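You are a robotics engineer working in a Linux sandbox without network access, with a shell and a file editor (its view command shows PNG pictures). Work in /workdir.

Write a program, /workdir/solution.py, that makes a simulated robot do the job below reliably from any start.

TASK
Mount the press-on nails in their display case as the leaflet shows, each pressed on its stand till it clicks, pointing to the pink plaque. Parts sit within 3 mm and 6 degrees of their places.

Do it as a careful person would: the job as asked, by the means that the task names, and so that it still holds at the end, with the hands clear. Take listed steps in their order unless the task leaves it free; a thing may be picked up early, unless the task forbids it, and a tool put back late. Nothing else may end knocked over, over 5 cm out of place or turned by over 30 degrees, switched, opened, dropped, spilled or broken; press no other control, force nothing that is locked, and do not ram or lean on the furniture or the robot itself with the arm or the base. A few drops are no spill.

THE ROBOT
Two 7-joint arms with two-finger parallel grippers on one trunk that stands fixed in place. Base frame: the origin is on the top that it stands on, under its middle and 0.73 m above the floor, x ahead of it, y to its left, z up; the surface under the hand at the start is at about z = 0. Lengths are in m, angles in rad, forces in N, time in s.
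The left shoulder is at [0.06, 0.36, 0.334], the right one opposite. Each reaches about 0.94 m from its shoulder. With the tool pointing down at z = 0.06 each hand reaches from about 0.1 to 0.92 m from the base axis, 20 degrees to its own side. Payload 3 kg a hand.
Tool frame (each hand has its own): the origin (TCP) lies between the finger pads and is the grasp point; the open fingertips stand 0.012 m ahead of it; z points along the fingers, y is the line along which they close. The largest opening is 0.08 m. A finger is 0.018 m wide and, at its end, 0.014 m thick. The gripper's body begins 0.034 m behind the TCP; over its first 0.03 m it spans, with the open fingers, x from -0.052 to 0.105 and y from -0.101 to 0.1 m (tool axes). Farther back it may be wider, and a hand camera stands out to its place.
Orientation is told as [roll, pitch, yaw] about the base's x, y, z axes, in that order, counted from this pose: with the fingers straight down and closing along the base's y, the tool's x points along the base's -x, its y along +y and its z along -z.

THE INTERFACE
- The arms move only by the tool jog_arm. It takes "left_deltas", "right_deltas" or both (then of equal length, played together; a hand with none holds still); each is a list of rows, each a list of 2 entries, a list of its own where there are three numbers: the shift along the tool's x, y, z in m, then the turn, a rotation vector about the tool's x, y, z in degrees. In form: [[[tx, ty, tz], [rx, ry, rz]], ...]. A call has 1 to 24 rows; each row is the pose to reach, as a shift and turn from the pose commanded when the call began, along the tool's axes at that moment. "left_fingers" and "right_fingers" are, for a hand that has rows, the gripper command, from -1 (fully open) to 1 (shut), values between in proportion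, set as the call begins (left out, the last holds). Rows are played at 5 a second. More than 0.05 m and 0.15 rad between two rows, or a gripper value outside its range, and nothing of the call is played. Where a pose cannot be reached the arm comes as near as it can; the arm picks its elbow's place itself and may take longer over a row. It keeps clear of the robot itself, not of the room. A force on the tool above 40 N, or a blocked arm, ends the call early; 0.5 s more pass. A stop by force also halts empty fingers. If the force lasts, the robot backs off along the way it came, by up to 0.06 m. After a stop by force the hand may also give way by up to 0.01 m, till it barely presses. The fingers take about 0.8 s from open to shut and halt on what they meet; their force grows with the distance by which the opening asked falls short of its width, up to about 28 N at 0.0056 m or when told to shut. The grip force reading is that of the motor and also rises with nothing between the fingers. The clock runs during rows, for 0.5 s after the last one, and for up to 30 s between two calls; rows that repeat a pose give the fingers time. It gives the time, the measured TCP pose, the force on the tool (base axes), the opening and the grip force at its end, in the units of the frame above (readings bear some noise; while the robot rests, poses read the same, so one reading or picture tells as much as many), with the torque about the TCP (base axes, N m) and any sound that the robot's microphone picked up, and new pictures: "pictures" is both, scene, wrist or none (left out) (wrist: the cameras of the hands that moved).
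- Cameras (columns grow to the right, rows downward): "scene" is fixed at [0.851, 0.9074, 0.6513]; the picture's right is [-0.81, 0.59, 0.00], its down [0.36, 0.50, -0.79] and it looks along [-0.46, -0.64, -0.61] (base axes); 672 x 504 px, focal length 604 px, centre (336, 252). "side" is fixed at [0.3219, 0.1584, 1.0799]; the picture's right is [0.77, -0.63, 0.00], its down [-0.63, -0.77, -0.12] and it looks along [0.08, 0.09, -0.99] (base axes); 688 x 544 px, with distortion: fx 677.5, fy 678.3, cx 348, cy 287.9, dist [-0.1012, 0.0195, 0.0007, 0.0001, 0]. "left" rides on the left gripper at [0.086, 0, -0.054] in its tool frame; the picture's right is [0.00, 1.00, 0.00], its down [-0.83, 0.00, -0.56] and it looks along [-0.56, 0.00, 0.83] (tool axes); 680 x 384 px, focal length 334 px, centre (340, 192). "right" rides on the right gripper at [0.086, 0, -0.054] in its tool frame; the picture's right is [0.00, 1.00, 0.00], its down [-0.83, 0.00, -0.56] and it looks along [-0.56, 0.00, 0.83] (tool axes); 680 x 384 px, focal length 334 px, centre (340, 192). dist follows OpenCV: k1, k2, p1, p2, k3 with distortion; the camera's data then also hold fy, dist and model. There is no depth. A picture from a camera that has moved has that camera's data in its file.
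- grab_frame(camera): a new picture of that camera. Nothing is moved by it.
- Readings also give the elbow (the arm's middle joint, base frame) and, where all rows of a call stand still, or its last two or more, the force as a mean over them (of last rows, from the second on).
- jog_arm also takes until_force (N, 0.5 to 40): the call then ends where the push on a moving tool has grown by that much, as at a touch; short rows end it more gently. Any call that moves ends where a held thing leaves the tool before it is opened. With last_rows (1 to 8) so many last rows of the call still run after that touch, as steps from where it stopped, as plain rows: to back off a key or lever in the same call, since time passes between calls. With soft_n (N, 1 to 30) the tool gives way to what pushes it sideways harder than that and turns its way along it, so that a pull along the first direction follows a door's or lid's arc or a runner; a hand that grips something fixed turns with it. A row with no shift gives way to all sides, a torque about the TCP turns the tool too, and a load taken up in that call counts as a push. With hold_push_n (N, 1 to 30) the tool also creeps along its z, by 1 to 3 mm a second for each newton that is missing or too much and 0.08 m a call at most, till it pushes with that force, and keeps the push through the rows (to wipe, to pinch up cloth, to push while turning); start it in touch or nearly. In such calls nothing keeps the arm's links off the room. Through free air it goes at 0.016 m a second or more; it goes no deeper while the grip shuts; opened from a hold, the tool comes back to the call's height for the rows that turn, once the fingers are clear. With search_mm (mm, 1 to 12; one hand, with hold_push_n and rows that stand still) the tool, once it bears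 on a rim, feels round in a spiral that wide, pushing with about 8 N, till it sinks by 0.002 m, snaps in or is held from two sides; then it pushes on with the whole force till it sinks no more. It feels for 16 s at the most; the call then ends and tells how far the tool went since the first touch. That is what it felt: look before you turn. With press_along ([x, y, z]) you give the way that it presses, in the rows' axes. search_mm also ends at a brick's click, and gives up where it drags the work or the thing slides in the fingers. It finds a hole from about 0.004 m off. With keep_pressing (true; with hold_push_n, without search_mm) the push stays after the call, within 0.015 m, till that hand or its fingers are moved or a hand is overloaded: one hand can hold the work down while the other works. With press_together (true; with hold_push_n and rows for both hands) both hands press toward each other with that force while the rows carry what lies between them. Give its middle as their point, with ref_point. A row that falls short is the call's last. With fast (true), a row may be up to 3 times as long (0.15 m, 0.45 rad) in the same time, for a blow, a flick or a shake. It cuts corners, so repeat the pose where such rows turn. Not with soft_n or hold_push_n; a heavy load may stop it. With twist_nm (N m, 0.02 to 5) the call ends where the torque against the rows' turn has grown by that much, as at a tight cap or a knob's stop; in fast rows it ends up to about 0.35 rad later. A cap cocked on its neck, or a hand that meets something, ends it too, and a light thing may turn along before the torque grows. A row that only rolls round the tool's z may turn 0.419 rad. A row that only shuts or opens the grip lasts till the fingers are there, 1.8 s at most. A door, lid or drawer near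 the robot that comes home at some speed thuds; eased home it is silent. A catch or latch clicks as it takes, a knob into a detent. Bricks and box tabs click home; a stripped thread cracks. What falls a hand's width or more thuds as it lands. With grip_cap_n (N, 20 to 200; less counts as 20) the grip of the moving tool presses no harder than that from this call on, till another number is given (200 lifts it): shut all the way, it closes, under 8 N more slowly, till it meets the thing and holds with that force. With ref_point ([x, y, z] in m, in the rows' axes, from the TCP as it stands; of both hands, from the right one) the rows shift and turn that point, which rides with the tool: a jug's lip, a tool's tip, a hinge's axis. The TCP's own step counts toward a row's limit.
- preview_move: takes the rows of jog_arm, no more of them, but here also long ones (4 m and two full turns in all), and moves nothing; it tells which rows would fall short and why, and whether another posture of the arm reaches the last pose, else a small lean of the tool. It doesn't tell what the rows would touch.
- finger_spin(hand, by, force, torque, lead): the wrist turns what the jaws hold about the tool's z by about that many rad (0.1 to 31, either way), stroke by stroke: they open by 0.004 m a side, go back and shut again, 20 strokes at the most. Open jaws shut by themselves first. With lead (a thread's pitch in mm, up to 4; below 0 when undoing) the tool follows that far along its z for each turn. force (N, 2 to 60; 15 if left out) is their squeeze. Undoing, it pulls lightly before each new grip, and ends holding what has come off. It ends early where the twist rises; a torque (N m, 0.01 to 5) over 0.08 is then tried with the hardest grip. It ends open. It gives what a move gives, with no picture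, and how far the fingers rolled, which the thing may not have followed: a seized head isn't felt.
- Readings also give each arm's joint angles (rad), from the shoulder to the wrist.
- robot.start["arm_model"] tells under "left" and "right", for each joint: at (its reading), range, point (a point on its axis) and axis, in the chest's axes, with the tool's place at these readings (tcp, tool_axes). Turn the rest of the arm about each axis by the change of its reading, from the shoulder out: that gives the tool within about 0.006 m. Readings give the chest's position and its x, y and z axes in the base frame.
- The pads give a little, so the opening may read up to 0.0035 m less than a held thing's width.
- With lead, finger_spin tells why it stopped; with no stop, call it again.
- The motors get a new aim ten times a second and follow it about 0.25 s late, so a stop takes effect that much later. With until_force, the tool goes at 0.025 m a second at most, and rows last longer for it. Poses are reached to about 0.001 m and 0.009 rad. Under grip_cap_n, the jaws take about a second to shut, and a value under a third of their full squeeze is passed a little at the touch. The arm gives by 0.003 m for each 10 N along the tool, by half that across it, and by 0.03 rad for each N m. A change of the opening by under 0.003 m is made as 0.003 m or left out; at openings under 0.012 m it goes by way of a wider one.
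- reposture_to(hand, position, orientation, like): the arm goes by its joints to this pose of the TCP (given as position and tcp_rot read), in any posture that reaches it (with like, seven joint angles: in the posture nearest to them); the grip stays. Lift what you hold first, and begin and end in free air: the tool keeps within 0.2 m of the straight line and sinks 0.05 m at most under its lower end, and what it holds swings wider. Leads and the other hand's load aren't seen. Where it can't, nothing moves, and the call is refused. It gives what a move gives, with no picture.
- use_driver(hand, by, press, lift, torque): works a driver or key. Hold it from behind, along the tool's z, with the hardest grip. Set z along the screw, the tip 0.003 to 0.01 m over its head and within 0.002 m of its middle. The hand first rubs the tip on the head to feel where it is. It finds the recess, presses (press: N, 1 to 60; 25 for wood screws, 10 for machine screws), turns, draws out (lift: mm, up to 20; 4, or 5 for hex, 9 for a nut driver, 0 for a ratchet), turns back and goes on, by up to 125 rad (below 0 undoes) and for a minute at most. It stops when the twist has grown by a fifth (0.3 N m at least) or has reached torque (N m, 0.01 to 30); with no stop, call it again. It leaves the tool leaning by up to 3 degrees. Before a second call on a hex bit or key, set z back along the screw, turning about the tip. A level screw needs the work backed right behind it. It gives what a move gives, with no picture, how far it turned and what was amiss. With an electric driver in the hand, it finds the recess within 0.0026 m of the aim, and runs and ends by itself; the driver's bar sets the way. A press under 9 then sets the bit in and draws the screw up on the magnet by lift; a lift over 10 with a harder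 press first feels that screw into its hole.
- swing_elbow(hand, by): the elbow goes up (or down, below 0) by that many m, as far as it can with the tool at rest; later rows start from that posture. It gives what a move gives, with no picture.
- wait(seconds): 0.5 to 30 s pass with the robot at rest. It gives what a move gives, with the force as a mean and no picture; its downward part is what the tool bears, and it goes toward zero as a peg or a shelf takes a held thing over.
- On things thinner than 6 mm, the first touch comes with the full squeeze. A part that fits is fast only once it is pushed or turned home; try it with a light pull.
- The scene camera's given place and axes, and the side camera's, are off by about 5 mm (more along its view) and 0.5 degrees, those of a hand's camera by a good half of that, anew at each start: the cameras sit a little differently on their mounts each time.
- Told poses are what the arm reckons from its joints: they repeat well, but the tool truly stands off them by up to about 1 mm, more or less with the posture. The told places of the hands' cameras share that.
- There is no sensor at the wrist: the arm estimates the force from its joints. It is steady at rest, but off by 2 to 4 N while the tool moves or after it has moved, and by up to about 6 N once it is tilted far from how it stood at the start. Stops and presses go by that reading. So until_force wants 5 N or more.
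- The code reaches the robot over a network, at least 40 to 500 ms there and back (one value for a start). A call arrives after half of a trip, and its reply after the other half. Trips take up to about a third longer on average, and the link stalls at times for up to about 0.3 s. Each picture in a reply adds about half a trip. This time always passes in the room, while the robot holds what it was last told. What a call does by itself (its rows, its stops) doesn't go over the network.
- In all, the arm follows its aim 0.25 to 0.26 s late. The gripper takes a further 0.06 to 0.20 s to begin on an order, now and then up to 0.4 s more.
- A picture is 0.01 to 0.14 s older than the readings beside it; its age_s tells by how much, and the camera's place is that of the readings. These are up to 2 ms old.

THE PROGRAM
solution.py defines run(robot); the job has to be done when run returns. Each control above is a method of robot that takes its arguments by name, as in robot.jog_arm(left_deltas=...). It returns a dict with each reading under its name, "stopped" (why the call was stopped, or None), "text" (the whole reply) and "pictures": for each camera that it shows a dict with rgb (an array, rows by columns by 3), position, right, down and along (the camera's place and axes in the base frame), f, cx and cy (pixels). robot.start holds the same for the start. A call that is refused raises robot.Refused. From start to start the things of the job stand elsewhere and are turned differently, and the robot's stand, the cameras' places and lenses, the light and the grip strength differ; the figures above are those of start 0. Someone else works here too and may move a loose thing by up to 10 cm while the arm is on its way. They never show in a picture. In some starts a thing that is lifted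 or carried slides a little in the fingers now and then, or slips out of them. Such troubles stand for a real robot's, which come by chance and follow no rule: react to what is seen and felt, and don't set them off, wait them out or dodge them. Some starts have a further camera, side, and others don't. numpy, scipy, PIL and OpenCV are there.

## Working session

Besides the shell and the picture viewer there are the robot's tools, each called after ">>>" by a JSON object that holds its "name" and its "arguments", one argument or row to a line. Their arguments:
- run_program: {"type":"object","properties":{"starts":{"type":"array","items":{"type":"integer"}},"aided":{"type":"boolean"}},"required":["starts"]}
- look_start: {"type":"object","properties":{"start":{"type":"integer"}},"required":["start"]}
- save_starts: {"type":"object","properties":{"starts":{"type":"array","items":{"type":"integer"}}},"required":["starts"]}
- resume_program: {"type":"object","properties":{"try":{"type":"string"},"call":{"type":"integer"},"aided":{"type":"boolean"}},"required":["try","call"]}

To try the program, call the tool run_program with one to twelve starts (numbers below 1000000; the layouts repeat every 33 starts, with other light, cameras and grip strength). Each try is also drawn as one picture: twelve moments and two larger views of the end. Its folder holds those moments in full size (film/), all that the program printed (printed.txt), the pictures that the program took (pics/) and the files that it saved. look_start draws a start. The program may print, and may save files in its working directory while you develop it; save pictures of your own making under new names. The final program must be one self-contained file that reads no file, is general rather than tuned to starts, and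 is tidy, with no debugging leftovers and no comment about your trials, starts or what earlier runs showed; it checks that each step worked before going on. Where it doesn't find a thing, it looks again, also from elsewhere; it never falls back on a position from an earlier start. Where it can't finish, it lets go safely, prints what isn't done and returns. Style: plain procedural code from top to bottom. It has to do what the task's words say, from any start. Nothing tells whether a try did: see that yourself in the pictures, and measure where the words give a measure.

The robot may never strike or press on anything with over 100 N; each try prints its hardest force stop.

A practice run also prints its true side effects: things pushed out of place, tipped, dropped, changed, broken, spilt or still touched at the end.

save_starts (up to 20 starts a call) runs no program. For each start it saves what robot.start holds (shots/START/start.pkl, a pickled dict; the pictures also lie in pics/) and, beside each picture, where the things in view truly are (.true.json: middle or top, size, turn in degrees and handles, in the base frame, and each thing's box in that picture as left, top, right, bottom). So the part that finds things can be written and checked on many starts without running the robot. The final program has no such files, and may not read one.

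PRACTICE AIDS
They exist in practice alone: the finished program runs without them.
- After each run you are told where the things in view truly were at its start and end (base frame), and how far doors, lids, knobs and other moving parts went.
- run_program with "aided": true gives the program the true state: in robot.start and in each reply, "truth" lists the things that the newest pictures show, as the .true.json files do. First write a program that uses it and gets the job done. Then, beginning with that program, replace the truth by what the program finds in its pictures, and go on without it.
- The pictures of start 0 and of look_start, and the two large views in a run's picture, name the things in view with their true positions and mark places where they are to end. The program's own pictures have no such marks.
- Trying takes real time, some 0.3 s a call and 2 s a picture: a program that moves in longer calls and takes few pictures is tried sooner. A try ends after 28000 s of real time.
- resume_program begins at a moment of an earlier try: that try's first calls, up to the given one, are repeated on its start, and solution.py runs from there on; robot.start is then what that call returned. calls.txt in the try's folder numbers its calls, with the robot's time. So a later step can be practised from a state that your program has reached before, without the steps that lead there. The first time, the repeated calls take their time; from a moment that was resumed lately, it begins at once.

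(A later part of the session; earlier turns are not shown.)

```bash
    riders = [nail for nail in NAILS if name == "rack" and nail in things and is_on_rib(things[nail])]
    return {**things, **{other: pose @ inverse(things[name]) @ things[other] for other in [name] + riders}}


def is_on_rib(pose):
    rack = state["things"].get("rack")
    return rack is not None and apart(pose, rack) < 0.085 and abs(pose[2, 3] - ON_RIB) < 0.005


def small_shifts(name):
    """Poses to which the base or the rack can be slid while staying close to where it was found."""
    home, things = state["home"][name], state["things"]
    others = solids({other: pose for other, pose in without(things, name).items() if other not in NAILS or not is_on_rib(pose)})
    rim = points_of(name) * (1, 1, 0) + (0, 0, 0.005)
    poses = [at(0.04 * math.cos(way), 0.04 * math.sin(way)) @ home @ at(yaw=yaw)
             for yaw in (0, 0.22, -0.22, 0.42, -0.42) for way in np.arange(0, 6.2, math.pi / 4)]
    poses += [home @ at(yaw=yaw) for yaw in (0.42, -0.42)]

    def gap(pose):
        points = placed(pose, rim)
        feet = np.linalg.norm(points[:, None, :2] - TRUNK_BALLS[:10, :2], axis=-1) - TRUNK_BALLS[:10, 3]
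        return min(distance_to(others, points).min(), feet.min())

    needed = min(0.008, gap(things[name]) - 0.001)
    return [pose for pose in poses
            if all(gap(things[name] @ nudge(share * between(things[name], pose))) > needed for share in (0.35, 0.7, 1))]
'''
open(p,'w').write(s)
E
cat > src/f_find.py <<'E'


# ---------------------------------------------------------------- finding things

def look(hand):
    return make_view(act("grab_frame", camera=hand)["pictures"][hand], hand)


def view_from(hand, target, distance, leans=(0.59, 0.4, 0.2), yaws=np.arange(0, 6.2, math.pi / 6)):
    """Look at a point from the handiest posture; gives a list with that view, or an empty one."""
    held = state["held"]
    planes, options = solids(without(state["things"], held and held["name"])), []
    for yaw in yaws:
        for rank, lean in enumerate(leans):
            tool = at(*target, yaw, lean) @ DOWNWARD @ at(*-placed(CAMERA, (0, 0, distance)))
            if ball_gap([tool], carried_balls(hand), planes) > 0.02:
                options += [(cost + 0.4 * rank + 0.15 * np.linalg.norm(joints - joints_of(hand)), joints)
                            for joints, cost in zip(*usable_postures(hand, tool, planes))]
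    if not options:
        return []
    travel(hand, min(options, key=lambda option: option[0])[1])
    return [look(hand)]


def learn_camera(hand):
    """Look at the fingers at several openings, over the table."""
    for along in (0.65, 0.4, 0.15):
        if hand in state["calibrated"]:
            return
        views = view_from(hand, room_point(along * (1 if hand == state["near"] else 0.6), 0.05), 0.44)
        for opening in (0.012, 0.03):
            set_fingers(hand, opening)
            views.append(look(hand))
        state["mount"][hand] = CAMERA
        if calibrate(hand, views) > 0.4:
            state["calibrated"].add(hand)
        set_fingers(hand, 0.08)


def looks_of(name):
    """A thing's shape as it shows close up: the cover's rim, a stand down to its hole, the base with what is in it."""
    if name == "cover":
        return COVER_RIM
    if name in STANDS and name in state["placed"]:
        return [part("gold", rings((0.011, 0.0075)))] + shape_of(name)[1:]
    if name != "base":
        return shape_of(name)
    inside = without(state["placed"], "cover")
    holes = [hole for index, hole in enumerate(shape_of(name)[3:]) if stand_in(index) is None]
    return shape_of(name)[:3] + holes + [part(tint, placed(place, points)) for other, place in inside.items()
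                                         for tint, points, _ in looks_of(other)]


def stand_in(index):
    """The stand that is seated in a hole."""
    return next((name for name, place in state["placed"].items() if name in STANDS and apart(place, seat(index)) < 0.01), None)


def note(name, pose):
    """Take down where a thing is; what is set in the base goes with it."""
    state["things"][name] = pose
    if name == "base":
        state["things"].update({other: pose @ place for other, place in state["placed"].items()})


def play_of(name, pose, shift):
    """How far a resting thing may be from where it is thought to be, as shifts and turns in its own axes."""
    if name in STANDS:
        return [shift, shift, 0.0005, 0, 0, 0] if is_upright(pose) else [0.001, shift, shift, 40 * shift, 0.05, 0]
    if name in NAILS:
        tilt = 0.005 if is_on_rib(pose) else 0.03
        return [shift, shift, 0.0005, tilt, tilt, 30 * shift]
    return [shift, shift, 0.0005, 0.002, 0.002, 5 * shift]


def rivals(name, pose):
    """The poses for which this one is easily taken."""
    if name in NAILS and not is_on_rib(pose):
        return turned(pose, 2) + turned(pose @ at(pitch=math.pi), 2)
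    return turned(pose, 2 if name in ("leaflet", *NAILS) else 1)


def guesses(name, views, middle, radius):
    """The likely poses of a thing near a point, in all the ways in which it may rest."""
    things, fell = state["things"], name in state["last seen"]
    shape = shape_of(name) if name == "cover" else looks_of(name)
    rests = [at(z=ON_RIB if name in NAILS else 0)]
    if name in NAILS and fell:
        rests += [at(z=0.003), at(z=0.071)]
    if name in STANDS and fell:
        rests += [LYING, at(z=0.016) @ LYING]
    found = [(score, pose, rest) for rest in rests for pose, score in search(views, shape, rest, middle, radius, 1 + fell)]
    log("guesses", name, ["%.2f" % entry[0] for entry in found])
    ground = solids({other: things[other] for other in ("base", "rack", "cover") if other in things and other != name})
    poses = []
    for score, pose, rest in found:
        if score > max(0.18, 0.7 * max(entry[0] for entry in found)):
            if name in NAILS and not fell or is_on_rib(pose):
                poses.append(pose)
            if fell and name in NAILS + STANDS:
                floor = floor_under(placed(pose, (0, 0, 0.015 * (name in STANDS))) + (0, 0, 0.04), ground)
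                poses.append(at(z=floor + (0.003 if name in NAILS else 0 if is_upright(pose) else LYING[2, 3]) - pose[2, 3]) @ pose)
            elif name not in NAILS:
                poses += turned(pose, 2 if name == "base" else 1)
    return poses


def uncluttered(name, views):
    """The views without the things that could be taken for this one or that hide it."""
    others = ["leaflet"] + (["base"] if name == "cover" else [*STANDS] if name in STANDS else [])
    others += [other for other in NAILS + STANDS if is_held(other)]
    return hiding(views, *(other for other in others if other != name))


def best_fit(name, views, shape, poses, shift, reaches):
    """Fit a thing from several poses and their rivals; gives the best agreement and its pose."""
    fits = [fit(views, shape, guess, play_of(name, guess, shift), reaches) for pose in poses for guess in rivals(name, pose)]
    log("fits", name, ["%.2f" % agreement(views, shape, pose) for pose in fits])
    return max(((agreement(views, shape, pose), pose) for pose in fits), key=lambda entry: entry[0], default=(0, None))


def find(name, views, middle, radius):
    """Look for a thing near a point in views from above."""
    views = uncluttered(name, views)
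    if name in STANDS and name not in state["last seen"]:
        views = hiding(views, "rack")
    shift, reaches = (0.03, (60, 40, 40, 25, 25, 12, 8, 5, 3)) if name == "leaflet" else (0.006, (12, 8, 5, 3, 3))
    shape = shape_of(name) if name == "cover" else looks_of(name)
    share, pose = best_fit(name, views, shape, guesses(name, views, middle, radius), shift, reaches)
    if share > (0.08 if name == "cover" else 0.2):
        note(name, pose)
        state["home"][name] = pose
        log("found", name, error=(name, pose))


def missing():
    return [name for name in ("leaflet", "base", "rack", "cover", *STANDS, *NAILS) if name not in state["things"]]


def survey(hand, offset):
    """Look over the whole table for the things whose places aren't known."""
    things, views = state["things"], []
    for along, inward in ((0.68, -0.07), (0.68, 0.18), (0.4, 0.18), (0.12, 0.18), (0.12, -0.07), (0.4, -0.07)):
        views += view_from(hand, room_point(along + offset[0], inward + offset[1]), 0.44)
    if "leaflet" not in things:
        facing = math.atan2(state["inward"][1], state["inward"][0]) + np.array([0, -0.3, 0.3])
        views += view_from(hand, room_point(0.45 + offset[0], 0.42, 0.1), 0.5, (0, -0.2, 0.2), facing)
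    for name in missing():
        if name == "leaflet":
            find(name, views, room_point(0.45, 0.45), 0.25)
        elif name not in NAILS or name in state["last seen"]:
            find(name, views, room_point(0.42, 0.08), 0.56)
        elif "rack" in things:
            find(name, views, things["rack"][:3, 3], 0.09)


def find_missing():
    """Look for what isn't known: round the place where it was last seen, then everywhere and from other sides."""
    hand = state["held"]["hand"] if state["held"] else state["near"]
    for name in missing():
        if name in state["last seen"] and name not in state["things"]:
            middle = state["last seen"][name][:3, 3] * (1, 1, 0)
            views = [view for side in (1, -1) for view in view_from(hand, middle + side * 0.06 * state["along"], 0.3)]
            if views:
                find(name, views, middle, 0.2)
    for offset in ((0, 0), (0.1, -0.07), (-0.1, 0.05)):
        if missing():
            learn_camera(hand)
            survey(hand, offset)
    if missing():
        raise Trouble("can't find the " + ", ".join(missing()))


def confirm(name, views):
    """Fit a thing anew to one close view or two; raises Trouble if it isn't there."""
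    views, guess, shape = uncluttered(name, views), state["things"][name], looks_of(name)
    poses = [guess] + [guess @ at(way * PITCH) for way in (1, -1) if name == "base" and len(views) == 1]
    pose = best_fit(name, views, shape, poses, 0.004 / len(views), (20, 12, 8, 5, 3, 3, 2, 2, 2)[2 * len(views) - 2:])[1]
    share = agreement(views[-1:], shape[2:] if name == "cover" else shape, pose)
    log("confirm", name, "agreement %.2f" % share, "moved", between(guess, pose), error=(name, pose))
    if share < (0.15 if is_held("cover") else 0.28):
        if name in NAILS and is_on_rib(guess):
            forget("rack")
        forget(name)
        raise Trouble(f"the {name} isn't where it was")
    note(name, pose)
    return pose


def check_hold(view):
    """See how the held thing sits between the fingers, where it may have slid down or swung."""
    held = state["held"]
    name, guess = held["name"], state["things"][held["name"]]
    play = ([0.0004, 0.0003, 0.003, 0.03, 0.05, 0] if name in STANDS else
            [0.0003, 0.0008, 0.002, 0.05, 0.2, 0.05] if name in NAILS else [0.003, 0.0003, 0.003, 0.002, 0.05, 0.005])
    fits = [fit([view], looks_of(name), at(z=-sunk) @ guess, play, (10, 6, 4, 3, 2, 2, 2)) for sunk in (0, 0.005)]
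    pose = max(fits, key=lambda pose: agreement([view], looks_of(name), pose))
    log("in hand", name, "agreement %.2f" % agreement([view], looks_of(name), pose), "moved", between(guess, pose), error=(name, pose))
    held["sure"] = agreement([view], looks_of(name), pose) > 0.15
    if not held["sure"]:
        raise Trouble(f"the {name} has shifted in the fingers")
    held["hold"] = inverse(pose) @ view["tool"]
    state["things"][name] = pose
E
cat > src/g_job.py <<'E'


# ---------------------------------------------------------------- handling things

def grip(plan):
    """Close the fingers on a thing as planned; tells whether it lay where the plan has it."""
    name, hand, hold, things = plan["name"], plan["hand"], plan["hold"], state["things"]
    log("plan", name, hand, "cost %.1f" % plan["cost"], "lean %.2f" % math.asin((plan["pose"] @ hold)[2, 0]))
    things[name] = plan["pose"]
    learn_camera(hand)
    travel(hand, plan["joints"])
    set_fingers(hand, plan["opening"])
    views = [look(hand)]
    tool = confirm(name, views) @ hold
    if difference(tool, plan["pose"] @ hold) > 0.015:
        return False
    move(hand, at(z=0.06) @ tool, at(z=0.035 if name in (*STANDS, "cover") else 0.02) @ tool)
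    pose = confirm(name, views + [look(hand)])
    if difference(pose @ hold, tool) > 0.008:
        return False
    tool = pose @ hold
    if name in NAILS and not is_on_rib(pose):
        move(hand, at(z=0.008) @ tool, step=0.005)
        if not touch_down(hand, 0.013):
            raise Trouble(f"there is nothing under the {name}")
    else:
        move(hand, at(z=0.015) @ tool, tool, step=0.005, until_force=12)
        if name in NAILS:
            home_in(hand, tool, 0.00025)
    log("before grip", between(tool_of(hand), tool))
    set_fingers(hand, 0)
    log("after grip", between(tool_of(hand), tool), width_of(hand))
    if not -0.0045 < width_of(hand) - width_across(name) < 0.002:
        set_fingers(hand, plan["opening"])
        forget(name)
        raise Trouble(f"the fingers didn't get the {name}")
    return True


def pick(plan):
    """Take a thing up; tells whether it is in the hand."""
    name, hand, things = plan["name"], plan["hand"], state["things"]
    if not grip(plan):
        return False
    if name in NAILS and is_on_rib(things[name]):
        rib = inverse(things["rack"]) @ things[name]
        state["free ribs"].append(rib)
        state["rib way"] = rib[:3, 1]
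    hold = inverse(things[name]) @ tool_of(hand)
    state["held"] = {"hand": hand, "name": name, "opening": plan["opening"], "sure": True,
                     "hold": hold @ at(y=inverse(hold)[1, 3])}
    aim = state["aim"][hand]
    move(hand, at(z=0.012) @ aim, step=0.004)
    jog(hand, HOVER @ aim)
    return True


def carry(goals):
    """Bring the held thing above the handiest of some goals, and give that goal."""
    held = state["held"]
    planes = obstacles(held["name"], goals[0], state["things"])
    cost, joints, goal = cheapest(held["hand"], goals, held["hold"], planes, held["opening"] - 0.002)
    log("carry cost %.1f" % cost)
    if cost > 8:
        held["sure"] = False
    if joints is None:
        raise Trouble(f"the place for the {held['name']} is out of reach")
    travel(held["hand"], joints)
    return goal


def let_go(hand):
    state["held"] = None
    set_fingers(hand, min(width_of(hand) + 0.008, 0.08))
    move(hand, at(z=0.02) @ state["aim"][hand], step=0.005)
    jog(hand, at(z=0.07) @ state["aim"][hand])


def table_goals(name, posture=None):
    """Poses in which a thing can be left on the table."""
    posture = at(z=0.003 * (name in NAILS)) if posture is None else posture
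    return [goal for spot in free_spots(name, 0.14 if name == "cover" else 0.07, 3) for goal in turned(spot @ posture, 12)]


def set_down(goals):
    """Leave the held thing on the table, and look at it anew."""
    hand, name = state["held"]["hand"], state["held"]["name"]
    goal = carry(goals)
    tool = goal @ state["held"]["hold"]
    move(hand, at(z=0.02) @ tool, until_force=12)
    touch_down(hand, 0.024 if is_upright(goal) else 0.02)
    state["things"][name] = goal
    state["held"] = None
    forget(name)
    let_go(hand)


def set_upright(name):
    """Turn a fallen stand or nail so far that it tips onto its foot or its rim when let go."""
    if name in STANDS:
        postures = [at(z=0.0055, pitch=0.42)]
    else:
        postures = [at(z=0.053, roll=way * 1.22) for way in (1, -1)]
    goals = [goal for posture in postures for goal in table_goals(name, posture)]
    plan = plan_transfer(name, goals, state["things"])
    if plan["cost"] > 9 and make_way(name, goals, plan["cost"]):
        return
    if pick(plan):
        set_down(goals)


def slide(plan):
    """Slide the base or the rack over the table."""
    name, hand = plan["name"], plan["hand"]
    if grip(plan):
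        change = plan["goal"] @ inverse(state["things"][name])
        before = tool_of(hand)
        aim = change @ state["aim"][hand]
        aim = pose_from((*aim[:2, 3], before[2, 3]), turn(2, yaw_of(change)) @ state["aim"][hand][:3, :3])
        jog(hand, aim, step=0.006, until_force=15)
        state["things"].update(moved_to(name, tool_of(hand) @ inverse(before) @ state["things"][name]))
        let_go(hand)


def make_way(name, goals, cost):
    """Move the cover, the rack or the thing itself, if that makes its way to the goals easier; tells whether it did."""
    things, best, limit = state["things"], None, min(cost, 30)
    changes = [(name, table_goals(name)[::3])] if is_upright(things[name]) else []
    if name != "cover" and plan_transfer(name, goals, without(things, "cover"), limit - 1)["cost"] < limit:
        changes.insert(0, ("cover", table_goals("cover")))
    if name in NAILS and is_on_rib(things[name]) and state["free ribs"]:
        changes.insert(0, ("rack", small_shifts("rack")))
    for mover, poses in changes:
        handling = {"cover": 1, "rack": 1}.get(mover, 3 if mover in NAILS else 1)
        for pose in poses:
            after = plan_transfer(name, goals, moved_to(mover, pose), limit - handling)["cost"] + handling
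            if after < limit:
                plan = plan_transfer(mover, alike(mover, pose), things, 3 * (limit - after))
                if plan["cost"] < np.inf:
                    best, limit = plan, after + plan["cost"] / 3
    log("make way", name, "%.1f -> %.1f" % (cost, limit), best and best["name"])
    if best is None:
        if cost == np.inf:
            raise Trouble(f"the {name} is out of reach")
        return False
    if best["name"] == "rack":
        slide(best)
    elif pick(best):
        set_down(alike(best["name"], best["goal"]))
    return True


def arrange_base():
    """Slide the empty base a little if that makes its holes much easier to reach."""
    def awkwardness(base, limit):
        things = {**without(state["things"], "cover", *STANDS), "base": base}
        things.update({name: base @ seat(index) for index, name in enumerate(STANDS)})
        total = 0
        for name in ("red", "green", "blue", "purple", "white"):
            goal = base @ place_of(name)
            planes = obstacles(name, goal, things)
            place_only = min(extra + reach(hand, goal @ hold, planes, opening - 0.002)[0]
                             for extra, hold, opening in holds(name, goal, planes) for hand in SIDE)
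            total += min(plan_transfer(name, [goal], things, 7)["cost"], 7 + min(place_only, 20))
            if total > limit:
                break
        return total

    things = state["things"]
    best, limit = None, awkwardness(things["base"], np.inf) - 5
    log("base awkwardness %.1f" % (limit + 5))
    for pose in small_shifts("base") if limit > 12 else []:
        after = awkwardness(pose, limit)
        if after < limit:
            plan = plan_transfer("base", [pose], things, 3 * (limit - after))
            if plan["cost"] < np.inf:
                best, limit = plan, after + plan["cost"] / 3
    log("base then %.1f" % limit, best is not None)
    if best:
        slide(best)
    state["base arranged"] = not best or difference(things["base"], best["goal"]) < 0.01


# ---------------------------------------------------------------- the job

def line_up(name, place):
    """Bring the held part just above its place; gives the place and the tool's pose for it."""
    held, things = state["held"], state["things"]
    hand = held["hand"]
    goal = carry(alike(name, things["base"] @ place))
    place, planned = inverse(things["base"]) @ goal, goal @ held["hold"]
    views = [look(hand)]
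    check_hold(views[0])
    tool = confirm("base", views) @ place @ held["hold"]
    if difference(tool, planned) > 0.02:
        raise Trouble("the base or the hold isn't as planned")
    move(hand, at(z=0.07) @ tool, at(z=0.058 if name == "cover" else 0.025) @ tool, until_force=12)
    views.append(look(hand))
    check_hold(views[1])
    tool = confirm("base", views) @ place @ held["hold"]
    if name == "cover":
        move(hand, at(z=0.055) @ tool, at(z=0.016) @ tool, step=0.005, until_force=8)
    move(hand, at(z=0.014) @ tool, until_force=8)
    home_in(hand, at(z=0.014) @ tool, 0.0005)
    return place, tool


def sink_in(hand, tool):
    """Lower a stand into its hole or the cover over the insert; where it lands on the edge, try a little aside."""
    above = state["aim"][hand]
    forward, sideways = np.cross((0, 0, 1), tool[:3, 1]), tool[:3, 1]
    for ahead, aside in ((0, 0), (1, 0), (-1, 0), (0, 1), (0, -1), (2, 0), (-2, 0)):
        if ahead or aside:
            move(hand, at(z=0.004) @ state["aim"][hand], step=0.004)
            move(hand, at(*0.0014 * (ahead * forward + aside * sideways)) @ above, step=0.003)
        touch_down(hand, 0.019, 6)
        log("lowered", ahead, aside, between(tool_of(hand), tool))
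        if tool_of(hand)[2, 3] < tool[2, 3] + 0.0032:
            return
    state["held"]["sure"] = False
    raise Trouble(f"the {state['held']['name']} doesn't go in")


def press_on(hand, tool):
    """Press the held nail onto its stand till it clicks."""
    touch_down(hand, 0.02, 5)
    touching = state["aim"][hand]
    for depth in (0, 0.003, 0.0045, 0.006, 0.0075, 0.009, 0.011):
        reply = jog(hand, at(z=-depth) @ touching, step=0.0015) if depth else state["reading"]
        log("press", depth, between(tool_of(hand), tool), reply[hand + "_wrist_force"], state["clicked"])
        if state["clicked"] or reply[hand + "_wrist_force"][2] > 28:
            break
    jog(hand, at(z=tool_of(hand)[2, 3] - touching[2, 3]) @ touching)
    if not state["clicked"]:
        state["held"]["misses"] = state["held"].get("misses", 0) + 1
        state["held"]["sure"] = state["held"]["misses"] < 2
        raise Trouble(f"the {state['held']['name']} nail didn't click")


def check_placed(name, views):
    """Make sure that a part sits in its place."""
    expected = state["things"][name]
    views = hiding(views, *(nail for nail in NAILS if nail in state["placed"] and name in STANDS))
    pose = fit(views, looks_of(name), expected, [0.003, 0.003, 0.0003, 0.01, 0.01, 0.1 * (name not in STANDS)], (10, 6, 4, 3, 2, 2))
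    share = agreement(views, looks_of(name), pose)
    log("placed", name, "agreement %.2f" % share, between(expected, pose), error=(name, expected))


def install(name, place):
    """Put the held part in its place."""
    hand = state["held"]["hand"]
    place, tool = line_up(name, place)
    state["clicked"] = False
    if name in NAILS:
        press_on(hand, tool)
    else:
        sink_in(hand, tool)
    state["placed"][name] = place
    let_go(hand)
    note("base", state["things"]["base"])
    views = [look(hand)]
    confirm("base", views)
    check_placed(name, views)


def steps_left():
    """The leaflet's steps that aren't done: what each is called, the parts that would do, and their place."""
    loose = [name for name in STANDS if name not in state["placed"]]
    return ([(f"stand in hole {index + 1}", loose, seat(index)) for index in range(5) if stand_in(index) is None]
            + [(name + " nail" * (name in NAILS), [name], place_of(name))
               for name in (*NAILS, "cover") if name not in state["placed"]])


def work_on(names, place):
    """Do the next thing that brings one of these parts to a place in the base."""
    things, held = state["things"], state["held"]
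    goals = alike(names[0], things["base"] @ place)
    if held:
        if held["name"] in names and held["sure"] and is_upright(things[held["name"]] if held["name"] == "cover" else at()):
            install(held["name"], place)
        else:
            set_down(table_goals(held["name"]))
        return
    fallen = [name for name in names if not is_upright(things[name])]
    if fallen:
        set_upright(fallen[0])
        return
    plan = {"cost": np.inf}
    for name in sorted(names, key=lambda name: apart(things[name], goals[0])):
        plan = min(plan, plan_transfer(name, goals, things, plan["cost"] - 0.5), key=lambda option: option["cost"])
    if plan["cost"] > 5 and make_way(plan.get("name", names[0]), goals, plan["cost"]):
        return
    if pick(plan):
        check_hold(look(plan["hand"]))


def back_off():
    """Bring the hands up into free air."""
    for hand in SIDE:
        rise(hand, 0.16 if is_held("cover") else 0.12)


def begin(robot):
    """The hands start over the work, so the wall is on the side away from them."""
    side = 1 if robot.start["left_position"][1] + robot.start["right_position"][1] > 0 else -1
    state.update({"robot": robot, "reading": dict(robot.start), "near": "left" if side > 0 else "right",
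                  "along": np.array([1, side, 0]) / math.sqrt(2), "inward": np.array([1, -side, 0]) / math.sqrt(2),
                  "things": {}, "last seen": {}, "home": {}, "placed": {}, "held": None, "clicked": False,
                  "free ribs": [], "base arranged": False, "failed": [], "rng": np.random.default_rng(0),
                  "mount": {hand: CAMERA for hand in SIDE}, "calibrated": set(),
                  "table tint": {hand: np.float32([0.22, 0.03, 4.8]) for hand in SIDE}})
    state["aim"] = {hand: tool_of(hand) for hand in SIDE}


def run(robot):
    begin(robot)
    for hand in SIDE:
        rise(hand, 0.34)
    tries = {}
    while steps_left():
        step, names, place = steps_left()[0]
        tries[step] = tries.get(step, 0) + 1
        if tries[step] > 14:
            break
        try:
            back_off()
            find_missing()
            if not state["base arranged"]:
                arrange_base()
            else:
                work_on(names, place)
        except Trouble as trouble:
            print(f"{step}: {trouble}")
            log("TROUBLE", step, trouble)
    back_off()
    if steps_left():
        print("Not done: " + ", ".join(step for step, _, _ in steps_left()))
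E
python3 - <<'E'
p='/workdir/src/d_move.py'; s=open(p).read()
s=s.replace('''    held = state["held"]
    if held:
        state["things"]''','''    state["clicked"] |= "snap" in str(reply.get("heard"))
    held = state["held"]
    if held:
        state["things"]''')
s=s.replace('''    state["last seen"][name] = state["things"].pop(name)
    state["placed"].pop(name, None)
''','''    if name in state["things"]:
        state["last seen"][name] = state["things"].pop(name)
    state["placed"].pop(name, None)
''')
open(p,'w').write(s)
p='/workdir/dev/off.py'; s=open(p).read()
s=s.replace("things={},seated=[],mounted=[])","things={},placed={},held=None,failed=[],home={}); state.update({'last seen':{},'free ribs':[]})")
open(p,'w').write(s)
E
cd dev; cat > k6.py <<'E'
# offline: walk through the job with the planner only
from k4 import *
def log(*a,**k):
    if a[0].startswith(('make way','base ')): out.append('<'+' '.join(str(x) for x in a)+'>')
def slide(plan):
    state['things'].update(moved_to(plan['name'],plan['goal'])); out.append('SLIDE %s %s%.1f'%(plan['name'],plan['hand'][0],plan['cost']))
def pick(plan):
    n=plan['name']; th=state['things']; out.append('%s%s%.1f'%(n[0].upper(),plan['hand'][0],plan['cost']))
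    if n in NAILS and is_on_rib(th[n]): rib=inverse(th['rack'])@th[n]; state['free ribs'].append(rib); state['rib way']=rib[:3,1]
    state['held']=dict(plan,sure=True); return True
def set_down(goals): h=state['held']; state['things'][h['name']]=h['goal']; state['held']=None; out.append('down')
def install(name,place): state['placed'][name]=place; state['held']=None; note('base',state['things']['base'])
look=check_hold=lambda *a:None
if __name__=='__main__':
  for s in map(int,sys.argv[1:]):
    th=layout(s); state['things']=th; state['home']=dict(th); out=[]; t0=time.time(); arrange_base()
    try:
        for _ in range(40):
            if not steps_left(): break
            work_on(*steps_left()[0][1:])
    except Trouble as e: out.append('!!! '+str(e))
    print(s,state['near'][0],*out,'%.0fs'%(time.time()-t0),flush=True)
E
export OMP_NUM_THREADS=1 OPENBLAS_NUM_THREADS=1; (timeout 560 python3 k6.py $(seq 0 2 32) > /tmp/k0.txt 2>&1 & timeout 560 python3 k6.py $(seq 1 2 32) > /tmp/k1.txt 2>&1; wait); sort -n /tmp/k0.txt /tmp/k1.txt
```

```text
                                                                                      ~~~~~~~~~~~~^^
                                                                                      ~~~~~~~~~~~~^^
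    ^^^
    ^^^
    log("base awkwardness %.1f" % (limit + 5))
    log("base awkwardness %.1f" % (limit + 5))
    th=layout(s); state['things']=th; state['home']=dict(th); out=[]; t0=time.time(); arrange_base()
    th=layout(s); state['things']=th; state['home']=dict(th); out=[]; t0=time.time(); arrange_base()
  File "/workdir/dev/k6.py", line 16, in <module>
  File "/workdir/dev/k6.py", line 16, in <module>
  File "/workdir/src/g_job.py", line 171, in arrange_base
  File "/workdir/src/g_job.py", line 171, in arrange_base
NameError: name 'log' is not defined. Did you mean: 'jog'?
NameError: name 'log' is not defined. Did you mean: 'jog'?
Traceback (most recent call last):
Traceback (most recent call last):
```

```bash
cd /workdir && wc -l src/*.py && cat src/a_arm.py src/b_things.py
```

```text
  189 src/a_arm.py
  137 src/b_things.py
  183 src/c_plan.py
  174 src/d_move.py
  233 src/e_see.py
  203 src/f_find.py
  337 src/g_job.py
 1456 total
"""Mounts the press-on nails in their display case: five stands, five nails, then the cover."""
import math

import cv2
import numpy as np
from scipy.sparse.csgraph import dijkstra
from scipy.spatial.transform import Rotation

state = {}


class Trouble(Exception):
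    """A step didn't go as it should."""


# ---------------------------------------------------------------- poses, as 4 x 4 matrices

def turn(axis, angle):
    """Rotation matrices about a coordinate axis."""
    cos, sin = np.cos(angle), np.sin(angle)
    i, j = (axis + 1) % 3, (axis + 2) % 3
    matrix = np.zeros(np.shape(angle) + (3, 3))
    matrix[..., axis, axis] = 1
    matrix[..., i, i] = matrix[..., j, j] = cos
    matrix[..., j, i] = sin
    matrix[..., i, j] = -sin
    return matrix


def pose_from(place, axes):
    pose = np.eye(4)
    pose[:3, :3], pose[:3, 3] = axes, place
    return pose


def at(x=0.0, y=0.0, z=0.0, yaw=0.0, pitch=0.0, roll=0.0):
    return pose_from((x, y, z), turn(2, yaw) @ turn(1, pitch) @ turn(0, roll))


def nudge(change):
    """The pose for a shift and a rotation vector."""
    return pose_from(change[:3], Rotation.from_rotvec(change[3:]).as_matrix())


def between(start, end):
    """The shift and rotation vector from one pose to another, in the axes of the first."""
    change = inverse(start) @ end
    return np.r_[change[:3, 3], Rotation.from_matrix(change[:3, :3]).as_rotvec()]


def inverse(pose):
    return pose_from(-pose[:3, 3] @ pose[:3, :3], pose[:3, :3].T)


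def placed(pose, points):
    return np.asarray(points) @ pose[:3, :3].T + pose[:3, 3]


def yaw_of(pose):
    return math.atan2(pose[1, 0], pose[0, 0])


def apart(first, second):
    """The distance between two poses, seen from above."""
    return np.linalg.norm(first[:2, 3] - second[:2, 3])


def difference(first, second):
    """How far one pose is from another; a turn counts as the shift of a point 0.05 m away."""
    return np.linalg.norm(between(first, second) * (1, 1, 1, 0.05, 0.05, 0.05))


def turned(pose, count):
    """A pose at several turns about the upright line through it."""
    return [pose_from(pose[:3, 3], turn(2, yaw) @ pose[:3, :3]) for yaw in np.linspace(0, 2 * math.pi, count, endpoint=False)]


def wrap(angle):
    return (angle + math.pi) % (2 * math.pi) - math.pi


# ---------------------------------------------------------------- the robot

SIDE = {"left": 1, "right": -1}
OTHER = {"left": "right", "right": "left"}
LOW = np.array([-2.862, -1.728, -2.862, 0.105, -2.862, -0.576, -3.648])
HIGH = np.array([2.862, 1.728, 2.862, 3.037, 2.862, 3.124, 2.077])
UPPER_ARM = np.array([0.0825, 0, 0.316])
FOREARM = np.array([-0.0825, 0, 0.384])
WRIST = np.array([-0.088, 0, 0.2072])
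DOWNWARD = at(pitch=math.pi)
CAMERA = at(0.0864, 0, -0.0538, pitch=-0.597) @ at(yaw=math.pi / 2)

# Balls that fill an arm: link, place in the link's axes, radius.
ARM_BALLS = np.array(
    [[0, 0, 0.07, 0, 0.06], [0, 0, -0.07, 0, 0.06], [0, 0, 0, -0.08, 0.06], [1, 0, 0, 0.08, 0.065],
     [1, 0, 0, 0.16, 0.058], [2, -0.065, 0, -0.08, 0.058], [2, 0, 0.05, 0, 0.06], [2, 0, -0.05, 0, 0.06],
     [3, -0.05, 0, 0.06, 0.06], [3, -0.0825, 0, 0.12, 0.058], [3, -0.0825, 0, 0.18, 0.058],
     [4, 0, 0.06, -0.15, 0.04], [4, 0, 0.085, -0.08, 0.035], [4, 0, 0.08, 0, 0.05], [4, 0, 0, 0, 0.052],
     [5, -0.045, 0, 0, 0.048], [5, -0.088, 0, -0.035, 0.048], [5, -0.088, 0, 0.02, 0.048],
     [6, 0, 0, -0.125, 0.046], [6, 0, 0.06, -0.125, 0.032], [6, -0.034, 0, -0.052, 0.02],
     [6, -0.034, 0, -0.075, 0.02], [6, 0.05, 0, -0.09, 0.022], [6, 0.09, 0, -0.06, 0.025]]
    + [[6, 0, y, -0.072, 0.03] for y in np.linspace(-0.07, 0.07, 5)]
    + [[6, 0, y, -0.052, 0.018] for y in np.linspace(-0.083, 0.083, 7)])
# Balls that fill the arms' feet and the mast between them: place, radius.
TRUNK_BALLS = np.array(
    [[x, 0.36 * side, z, radius] for side in (1, -1) for x, z, radius in
     ((0.06, 0.03, 0.075), (0.06, 0.09, 0.068), (0.06, 0.16, 0.06), (0.06, 0.22, 0.06), (-0.02, 0.04, 0.09))]
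    + [[0.02 - 0.2 * z, 0, z, 0.015] for z in np.arange(0.1, 1.1, 0.035)])


def shoulder(hand):
    return np.array([0.06, 0.36 * SIDE[hand], 0.334])


def link_frames(hand, joints):
    """Origin and axes of the seven links; the last is the tool."""
    axes = [np.eye(3)]
    for i in range(7):
        angle = joints[..., i]
        axes.append(axes[-1] @ (turn(1, angle) if i % 2 else turn(2, -SIDE[hand] * angle)))
    root = shoulder(hand) + 0 * axes[1][..., 0]
    elbow = root + axes[3] @ UPPER_ARM
    wrist = elbow + axes[4] @ FOREARM
    return list(zip([root, root, elbow, elbow, wrist, wrist, wrist + axes[6] @ WRIST], axes[1:]))


def postures(hand, tool):
    """The joint angles that give this tool pose, for many angles of the last joint."""
    sign = -SIDE[hand]
    q7 = np.arange(LOW[6] + 0.03, HIGH[6], 0.05)
    sixth = tool[:3, :3] @ turn(2, -sign * q7)
    span = tool[:3, 3] - sixth @ WRIST - shoulder(hand)
    a, b = np.linalg.norm(UPPER_ARM), np.linalg.norm(FOREARM)
    bend = math.atan2(UPPER_ARM[0], UPPER_ARM[2]) - math.atan2(FOREARM[0], FOREARM[2])
    with np.errstate(invalid="ignore"):
        q4 = bend + np.arccos(((span ** 2).sum(1) - a * a - b * b) / (2 * a * b))
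        span4 = turn(1, -q4) @ UPPER_ARM + FOREARM
        span6 = np.einsum("nij,ni->nj", sixth, span)
        twist = np.arcsin(-span6[:, 1] / span4[:, 0])
    found = []
    for q5 in (twist, math.pi - twist):
        q6 = np.arctan2(span4[:, 0] * np.cos(q5), span4[:, 2]) - np.arctan2(span6[:, 0], span6[:, 2])
        third = sixth @ turn(1, -q6) @ turn(2, -q5) @ turn(1, -q4)
        for s in (1, -1):
            q1 = np.arctan2(s * third[:, 1, 2], s * third[:, 0, 2])
            q2 = s * np.arccos(np.clip(third[:, 2, 2], -1, 1))
            q3 = np.arctan2(s * third[:, 2, 1], -s * third[:, 2, 0])
            found.append(np.stack([sign * q1, q2, sign * q3, q4, sign * q5, q6, q7], 1))
    middle = (LOW + HIGH) / 2
    joints = middle + wrap(np.concatenate(found) - middle)
    return joints[((joints > LOW) & (joints < HIGH)).all(1)]


def arm_balls(hand, joints):
    """Where the arm's balls are; the left arm mirrors the right one up to the hand."""
    centres = []
    for link, (origin, axes) in enumerate(link_frames(hand, joints)):
        own = ARM_BALLS[ARM_BALLS[:, 0] == link, 1:4] * (1, 1 if link == 6 else -SIDE[hand], 1)
        centres.append(origin[..., None, :] + own @ axes.swapaxes(-1, -2))
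    return np.concatenate(centres, -2)


def gaps(centres, radii, others, other_radii):
    """For each posture, the smallest gap between two sets of balls."""
    squares = ((centres ** 2).sum(-1)[..., None] + (others ** 2).sum(-1)[..., None, :]
               - 2 * centres @ others.swapaxes(-1, -2))
    return (np.sqrt(np.abs(squares)) - radii[:, None] - other_radii).min((-1, -2))


def own_gap(hand, joints, other_joints):
    """For each posture, how far the arm stays from the rest of the robot."""
    centres, radii = arm_balls(hand, joints), ARM_BALLS[:, 4]
    others = np.vstack([TRUNK_BALLS[:, :3], arm_balls(OTHER[hand], other_joints)])
    return np.minimum(gaps(centres[:, 4:], radii[4:], others, np.r_[TRUNK_BALLS[:, 3], radii]),
                      gaps(centres[:, 13:], radii[13:], centres[:, :5], radii[:5]))


def joints_of(hand):
    return np.array(state["reading"][hand + "_joint angles"])


def tool_of(hand):
    roll, pitch, yaw = state["reading"][hand + "_tcp_rot"]
    return at(*state["reading"][hand + "_position"], yaw, pitch, roll) @ DOWNWARD


def width_of(hand):
    return state["reading"][hand + "_width"]


# ---------------------------------------------------------------- the things

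NAILS = ("red", "blue", "white", "purple", "green")  # as in the leaflet, from the left behind the plaque
STANDS = tuple(f"stand {number}" for number in range(5))
TABLE_EDGE, WALL = -0.29, 0.56
PITCH = 0.038
PLINTH = 0.014
ON_RIB = 0.0302
LYING = at(z=0.0107, pitch=1.8)


def box(length, width, bottom, top, y=0.0):
    """Points along the long edges of a box."""
    return np.array([[x, y + side * width / 2, z] for x in np.linspace(-length / 2, length / 2, 9)
                     for side in (-1, 1) for z in (bottom, top)])


def rings(*profile, x=0.0):
    """Points on circles round an upright axis, each given by radius and height."""
    return np.array([[x + radius * math.cos(angle), radius * math.sin(angle), z] for radius, z in profile
                     for angle in np.arange(0, 2 * math.pi, math.pi / 12)])


def part(tint, points, wall=0.0):
    """A convex piece of a shape. A flat one tops a wall this high, or is the mouth of a hole if below 0."""
    return tint, points, wall


def shell(tint, width, stations=slice(None)):
    """The two halves of a nail, which arches over its x and points along its -y."""
    outline = ((0.0148, 0.42), (0.0125, 0.75), (0.009, 0.95), (0.003, 1), (-0.003, 0.94), (-0.0075, 0.77),
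               (-0.011, 0.56), (-0.015, 0.17))
    half = np.array([[out * width / 2, y, top - 0.0064 * out ** 1.6 - 4.8 * y ** 2]
                     for y, share in outline[stations] for out in np.linspace(0, share, 4) for top in (0.003, 0.0039)])
    return [part(tint, half), part(tint, half * (-1, 1, 1))]


def finger_pads(width):
    corners = ((0.0091, -0.0054), (0.0089, 0.0092), (0.0057, 0.012))
    pad = np.array([[way * x, width / 2 + y, z] for x, z in corners
                    for way, back in ((1, 0.0093), (-1, 0.0081)) for y in (0.0002, back)])
    return [part("dark", pad), part("dark", pad * (1, -1, 1))]


# Each shape lists its parts from the bottom up.
SHAPES = {
    "leaflet": [part("pale", box(0.42, 0.193, 0, 0)),
                part("pale", np.vstack([box(0.42, 0.193, 0, 0), box(0.42, 0.04, 0.265, 0.265, 0.0765)]))],
    "base": [part("dark", box(0.2255, 0.0695, PLINTH, PLINTH), PLINTH),
             part("plaque", box(0.101, 0.007, PLINTH, PLINTH, -0.0307), PLINTH),
             part("white", box(0.2032, 0.0472, 0.021, 0.021), 0.007)]
    + [part("dark", rings((0.0112, 0.021), x=index * PITCH), -0.007) for index in range(-2, 3)],
    "rack": [part("wood", box(0.124, 0.16, 0.01, 0.01), 0.003)],
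    "cover": [part("cover", box(0.21, 0.054, 0, 0.068))],
    "stand": [part("gold", rings((0.011, 0.0011), (0.011, 0.0075))),
              part("gold", rings((0.006, 0.0075), (0.006, 0.0295), (0.0025, 0.033))),
              part("gold", rings((0.0024, 0.033), (0.0024, 0.043))),
              part("white", rings((0.0026, 0.043), (0.0026, 0.0444), (0.0012, 0.047)))],
    "red": shell("red", 0.0177),
    "blue": shell("blue", 0.0149),
    "white": shell("pale", 0.0161),
    "purple": shell("purple", 0.0149, slice(6)) + shell("pale", 0.0149, slice(5, None)),
    "green": shell("green", 0.0137)}
COVER_RIM = ([part("rim", box(0.2102, 0.003, 0, 0.0027, side * 0.0257)) for side in (1, -1)]
             + [part("rim", box(0.003, 0.0544, 0, 0.0027) + (side * 0.1036, 0, 0)) for side in (1, -1)])


def shape_of(name):
    return SHAPES[name.split()[0]]


def points_of(name):
    return np.vstack([points for _, points, _ in shape_of(name)])


def is_upright(pose):
    return pose[2, 2] > 0.9


def seat(index):
    """Where a stand belongs, in the base's axes."""
    return at((index - 2) * PITCH, 0, PLINTH)


MAST_FOOT = rings((0.042, 0), (0.042, 0.09))
MAST_PLATE = box(0.184, 0.052, 0.09, 0.104) - (0.018, 0, 0)


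def room_point(along, inward, height=0.0):
    """A point given along the wall and toward it."""
    return along * state["along"] + inward * state["inward"] + (0, 0, height)


def bounds(points, yaw=0.0, lean=0.0):
    """Six planes that bound some points and all below them; the one in front may lean back."""
    normals = np.array([[1, 0, 0], [-1, 0, 0], [0, 1, 0], [0, -1, 0], [0, 0, 1], [0, -math.cos(lean), math.sin(lean)]])
    normals = normals @ turn(2, yaw).T
    return np.c_[normals, (points @ normals.T).max(0)]


def solids(things):
    """Everything that an arm has to keep clear of."""
    wall = pose_from(room_point(0.3, WALL), np.c_[state["along"], state["inward"], (0, 0, 1)])
    blocks = [box(3, 1, 0, 2, 0.5), box(3, 0.22, 0, 0.13)]
    if "leaflet" not in things:
        blocks += [box(0.8, 0.55, 0, 0.27) + (0.15, 0, 0), box(3, 3, 0, 0.085)]
    shelf = np.array([[*-state["inward"], 0.13 - WALL]] * 3 + [[0, 0, -1, -0.71]] * 3)
    found = [shelf, bounds(MAST_FOOT), bounds(MAST_PLATE)] + [bounds(placed(wall, block), yaw_of(wall)) for block in blocks]
    for name, pose in things.items():
        points = points_of(name)
        if name in STANDS and is_upright(pose):
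            points = points[np.linalg.norm(points[:, :2], axis=1) < 0.007]
        found.append(bounds(placed(pose, points), yaw_of(pose), 0.52 if name == "leaflet" else 0.0))
    return np.array(found)


def without(things, *names):
    return {name: pose for name, pose in things.items() if name not in names}


def distance_to(planes, points):
    """How far each point is from the nearest of these solids."""
    over = points @ planes[..., :3].reshape(-1, 3).T - planes[..., 3].ravel()
    return over.reshape(points.shape[:-1] + planes.shape[:2]).max(-1).min(-1)


def floor_under(point, planes):
    """The height of what lies below a point."""
    heights = np.arange(0, point[2], 0.0005)
    return heights[distance_to(planes, np.outer(heights, (0, 0, 1)) + point * (1, 1, 0)) <= 0].max(initial=0)


def place_of(name):
    """Where a nail or the cover belongs, in the base's axes."""
    return at(z=PLINTH) if name == "cover" else seat(NAILS.index(name)) @ at(0, -0.0018, 0.044)
```

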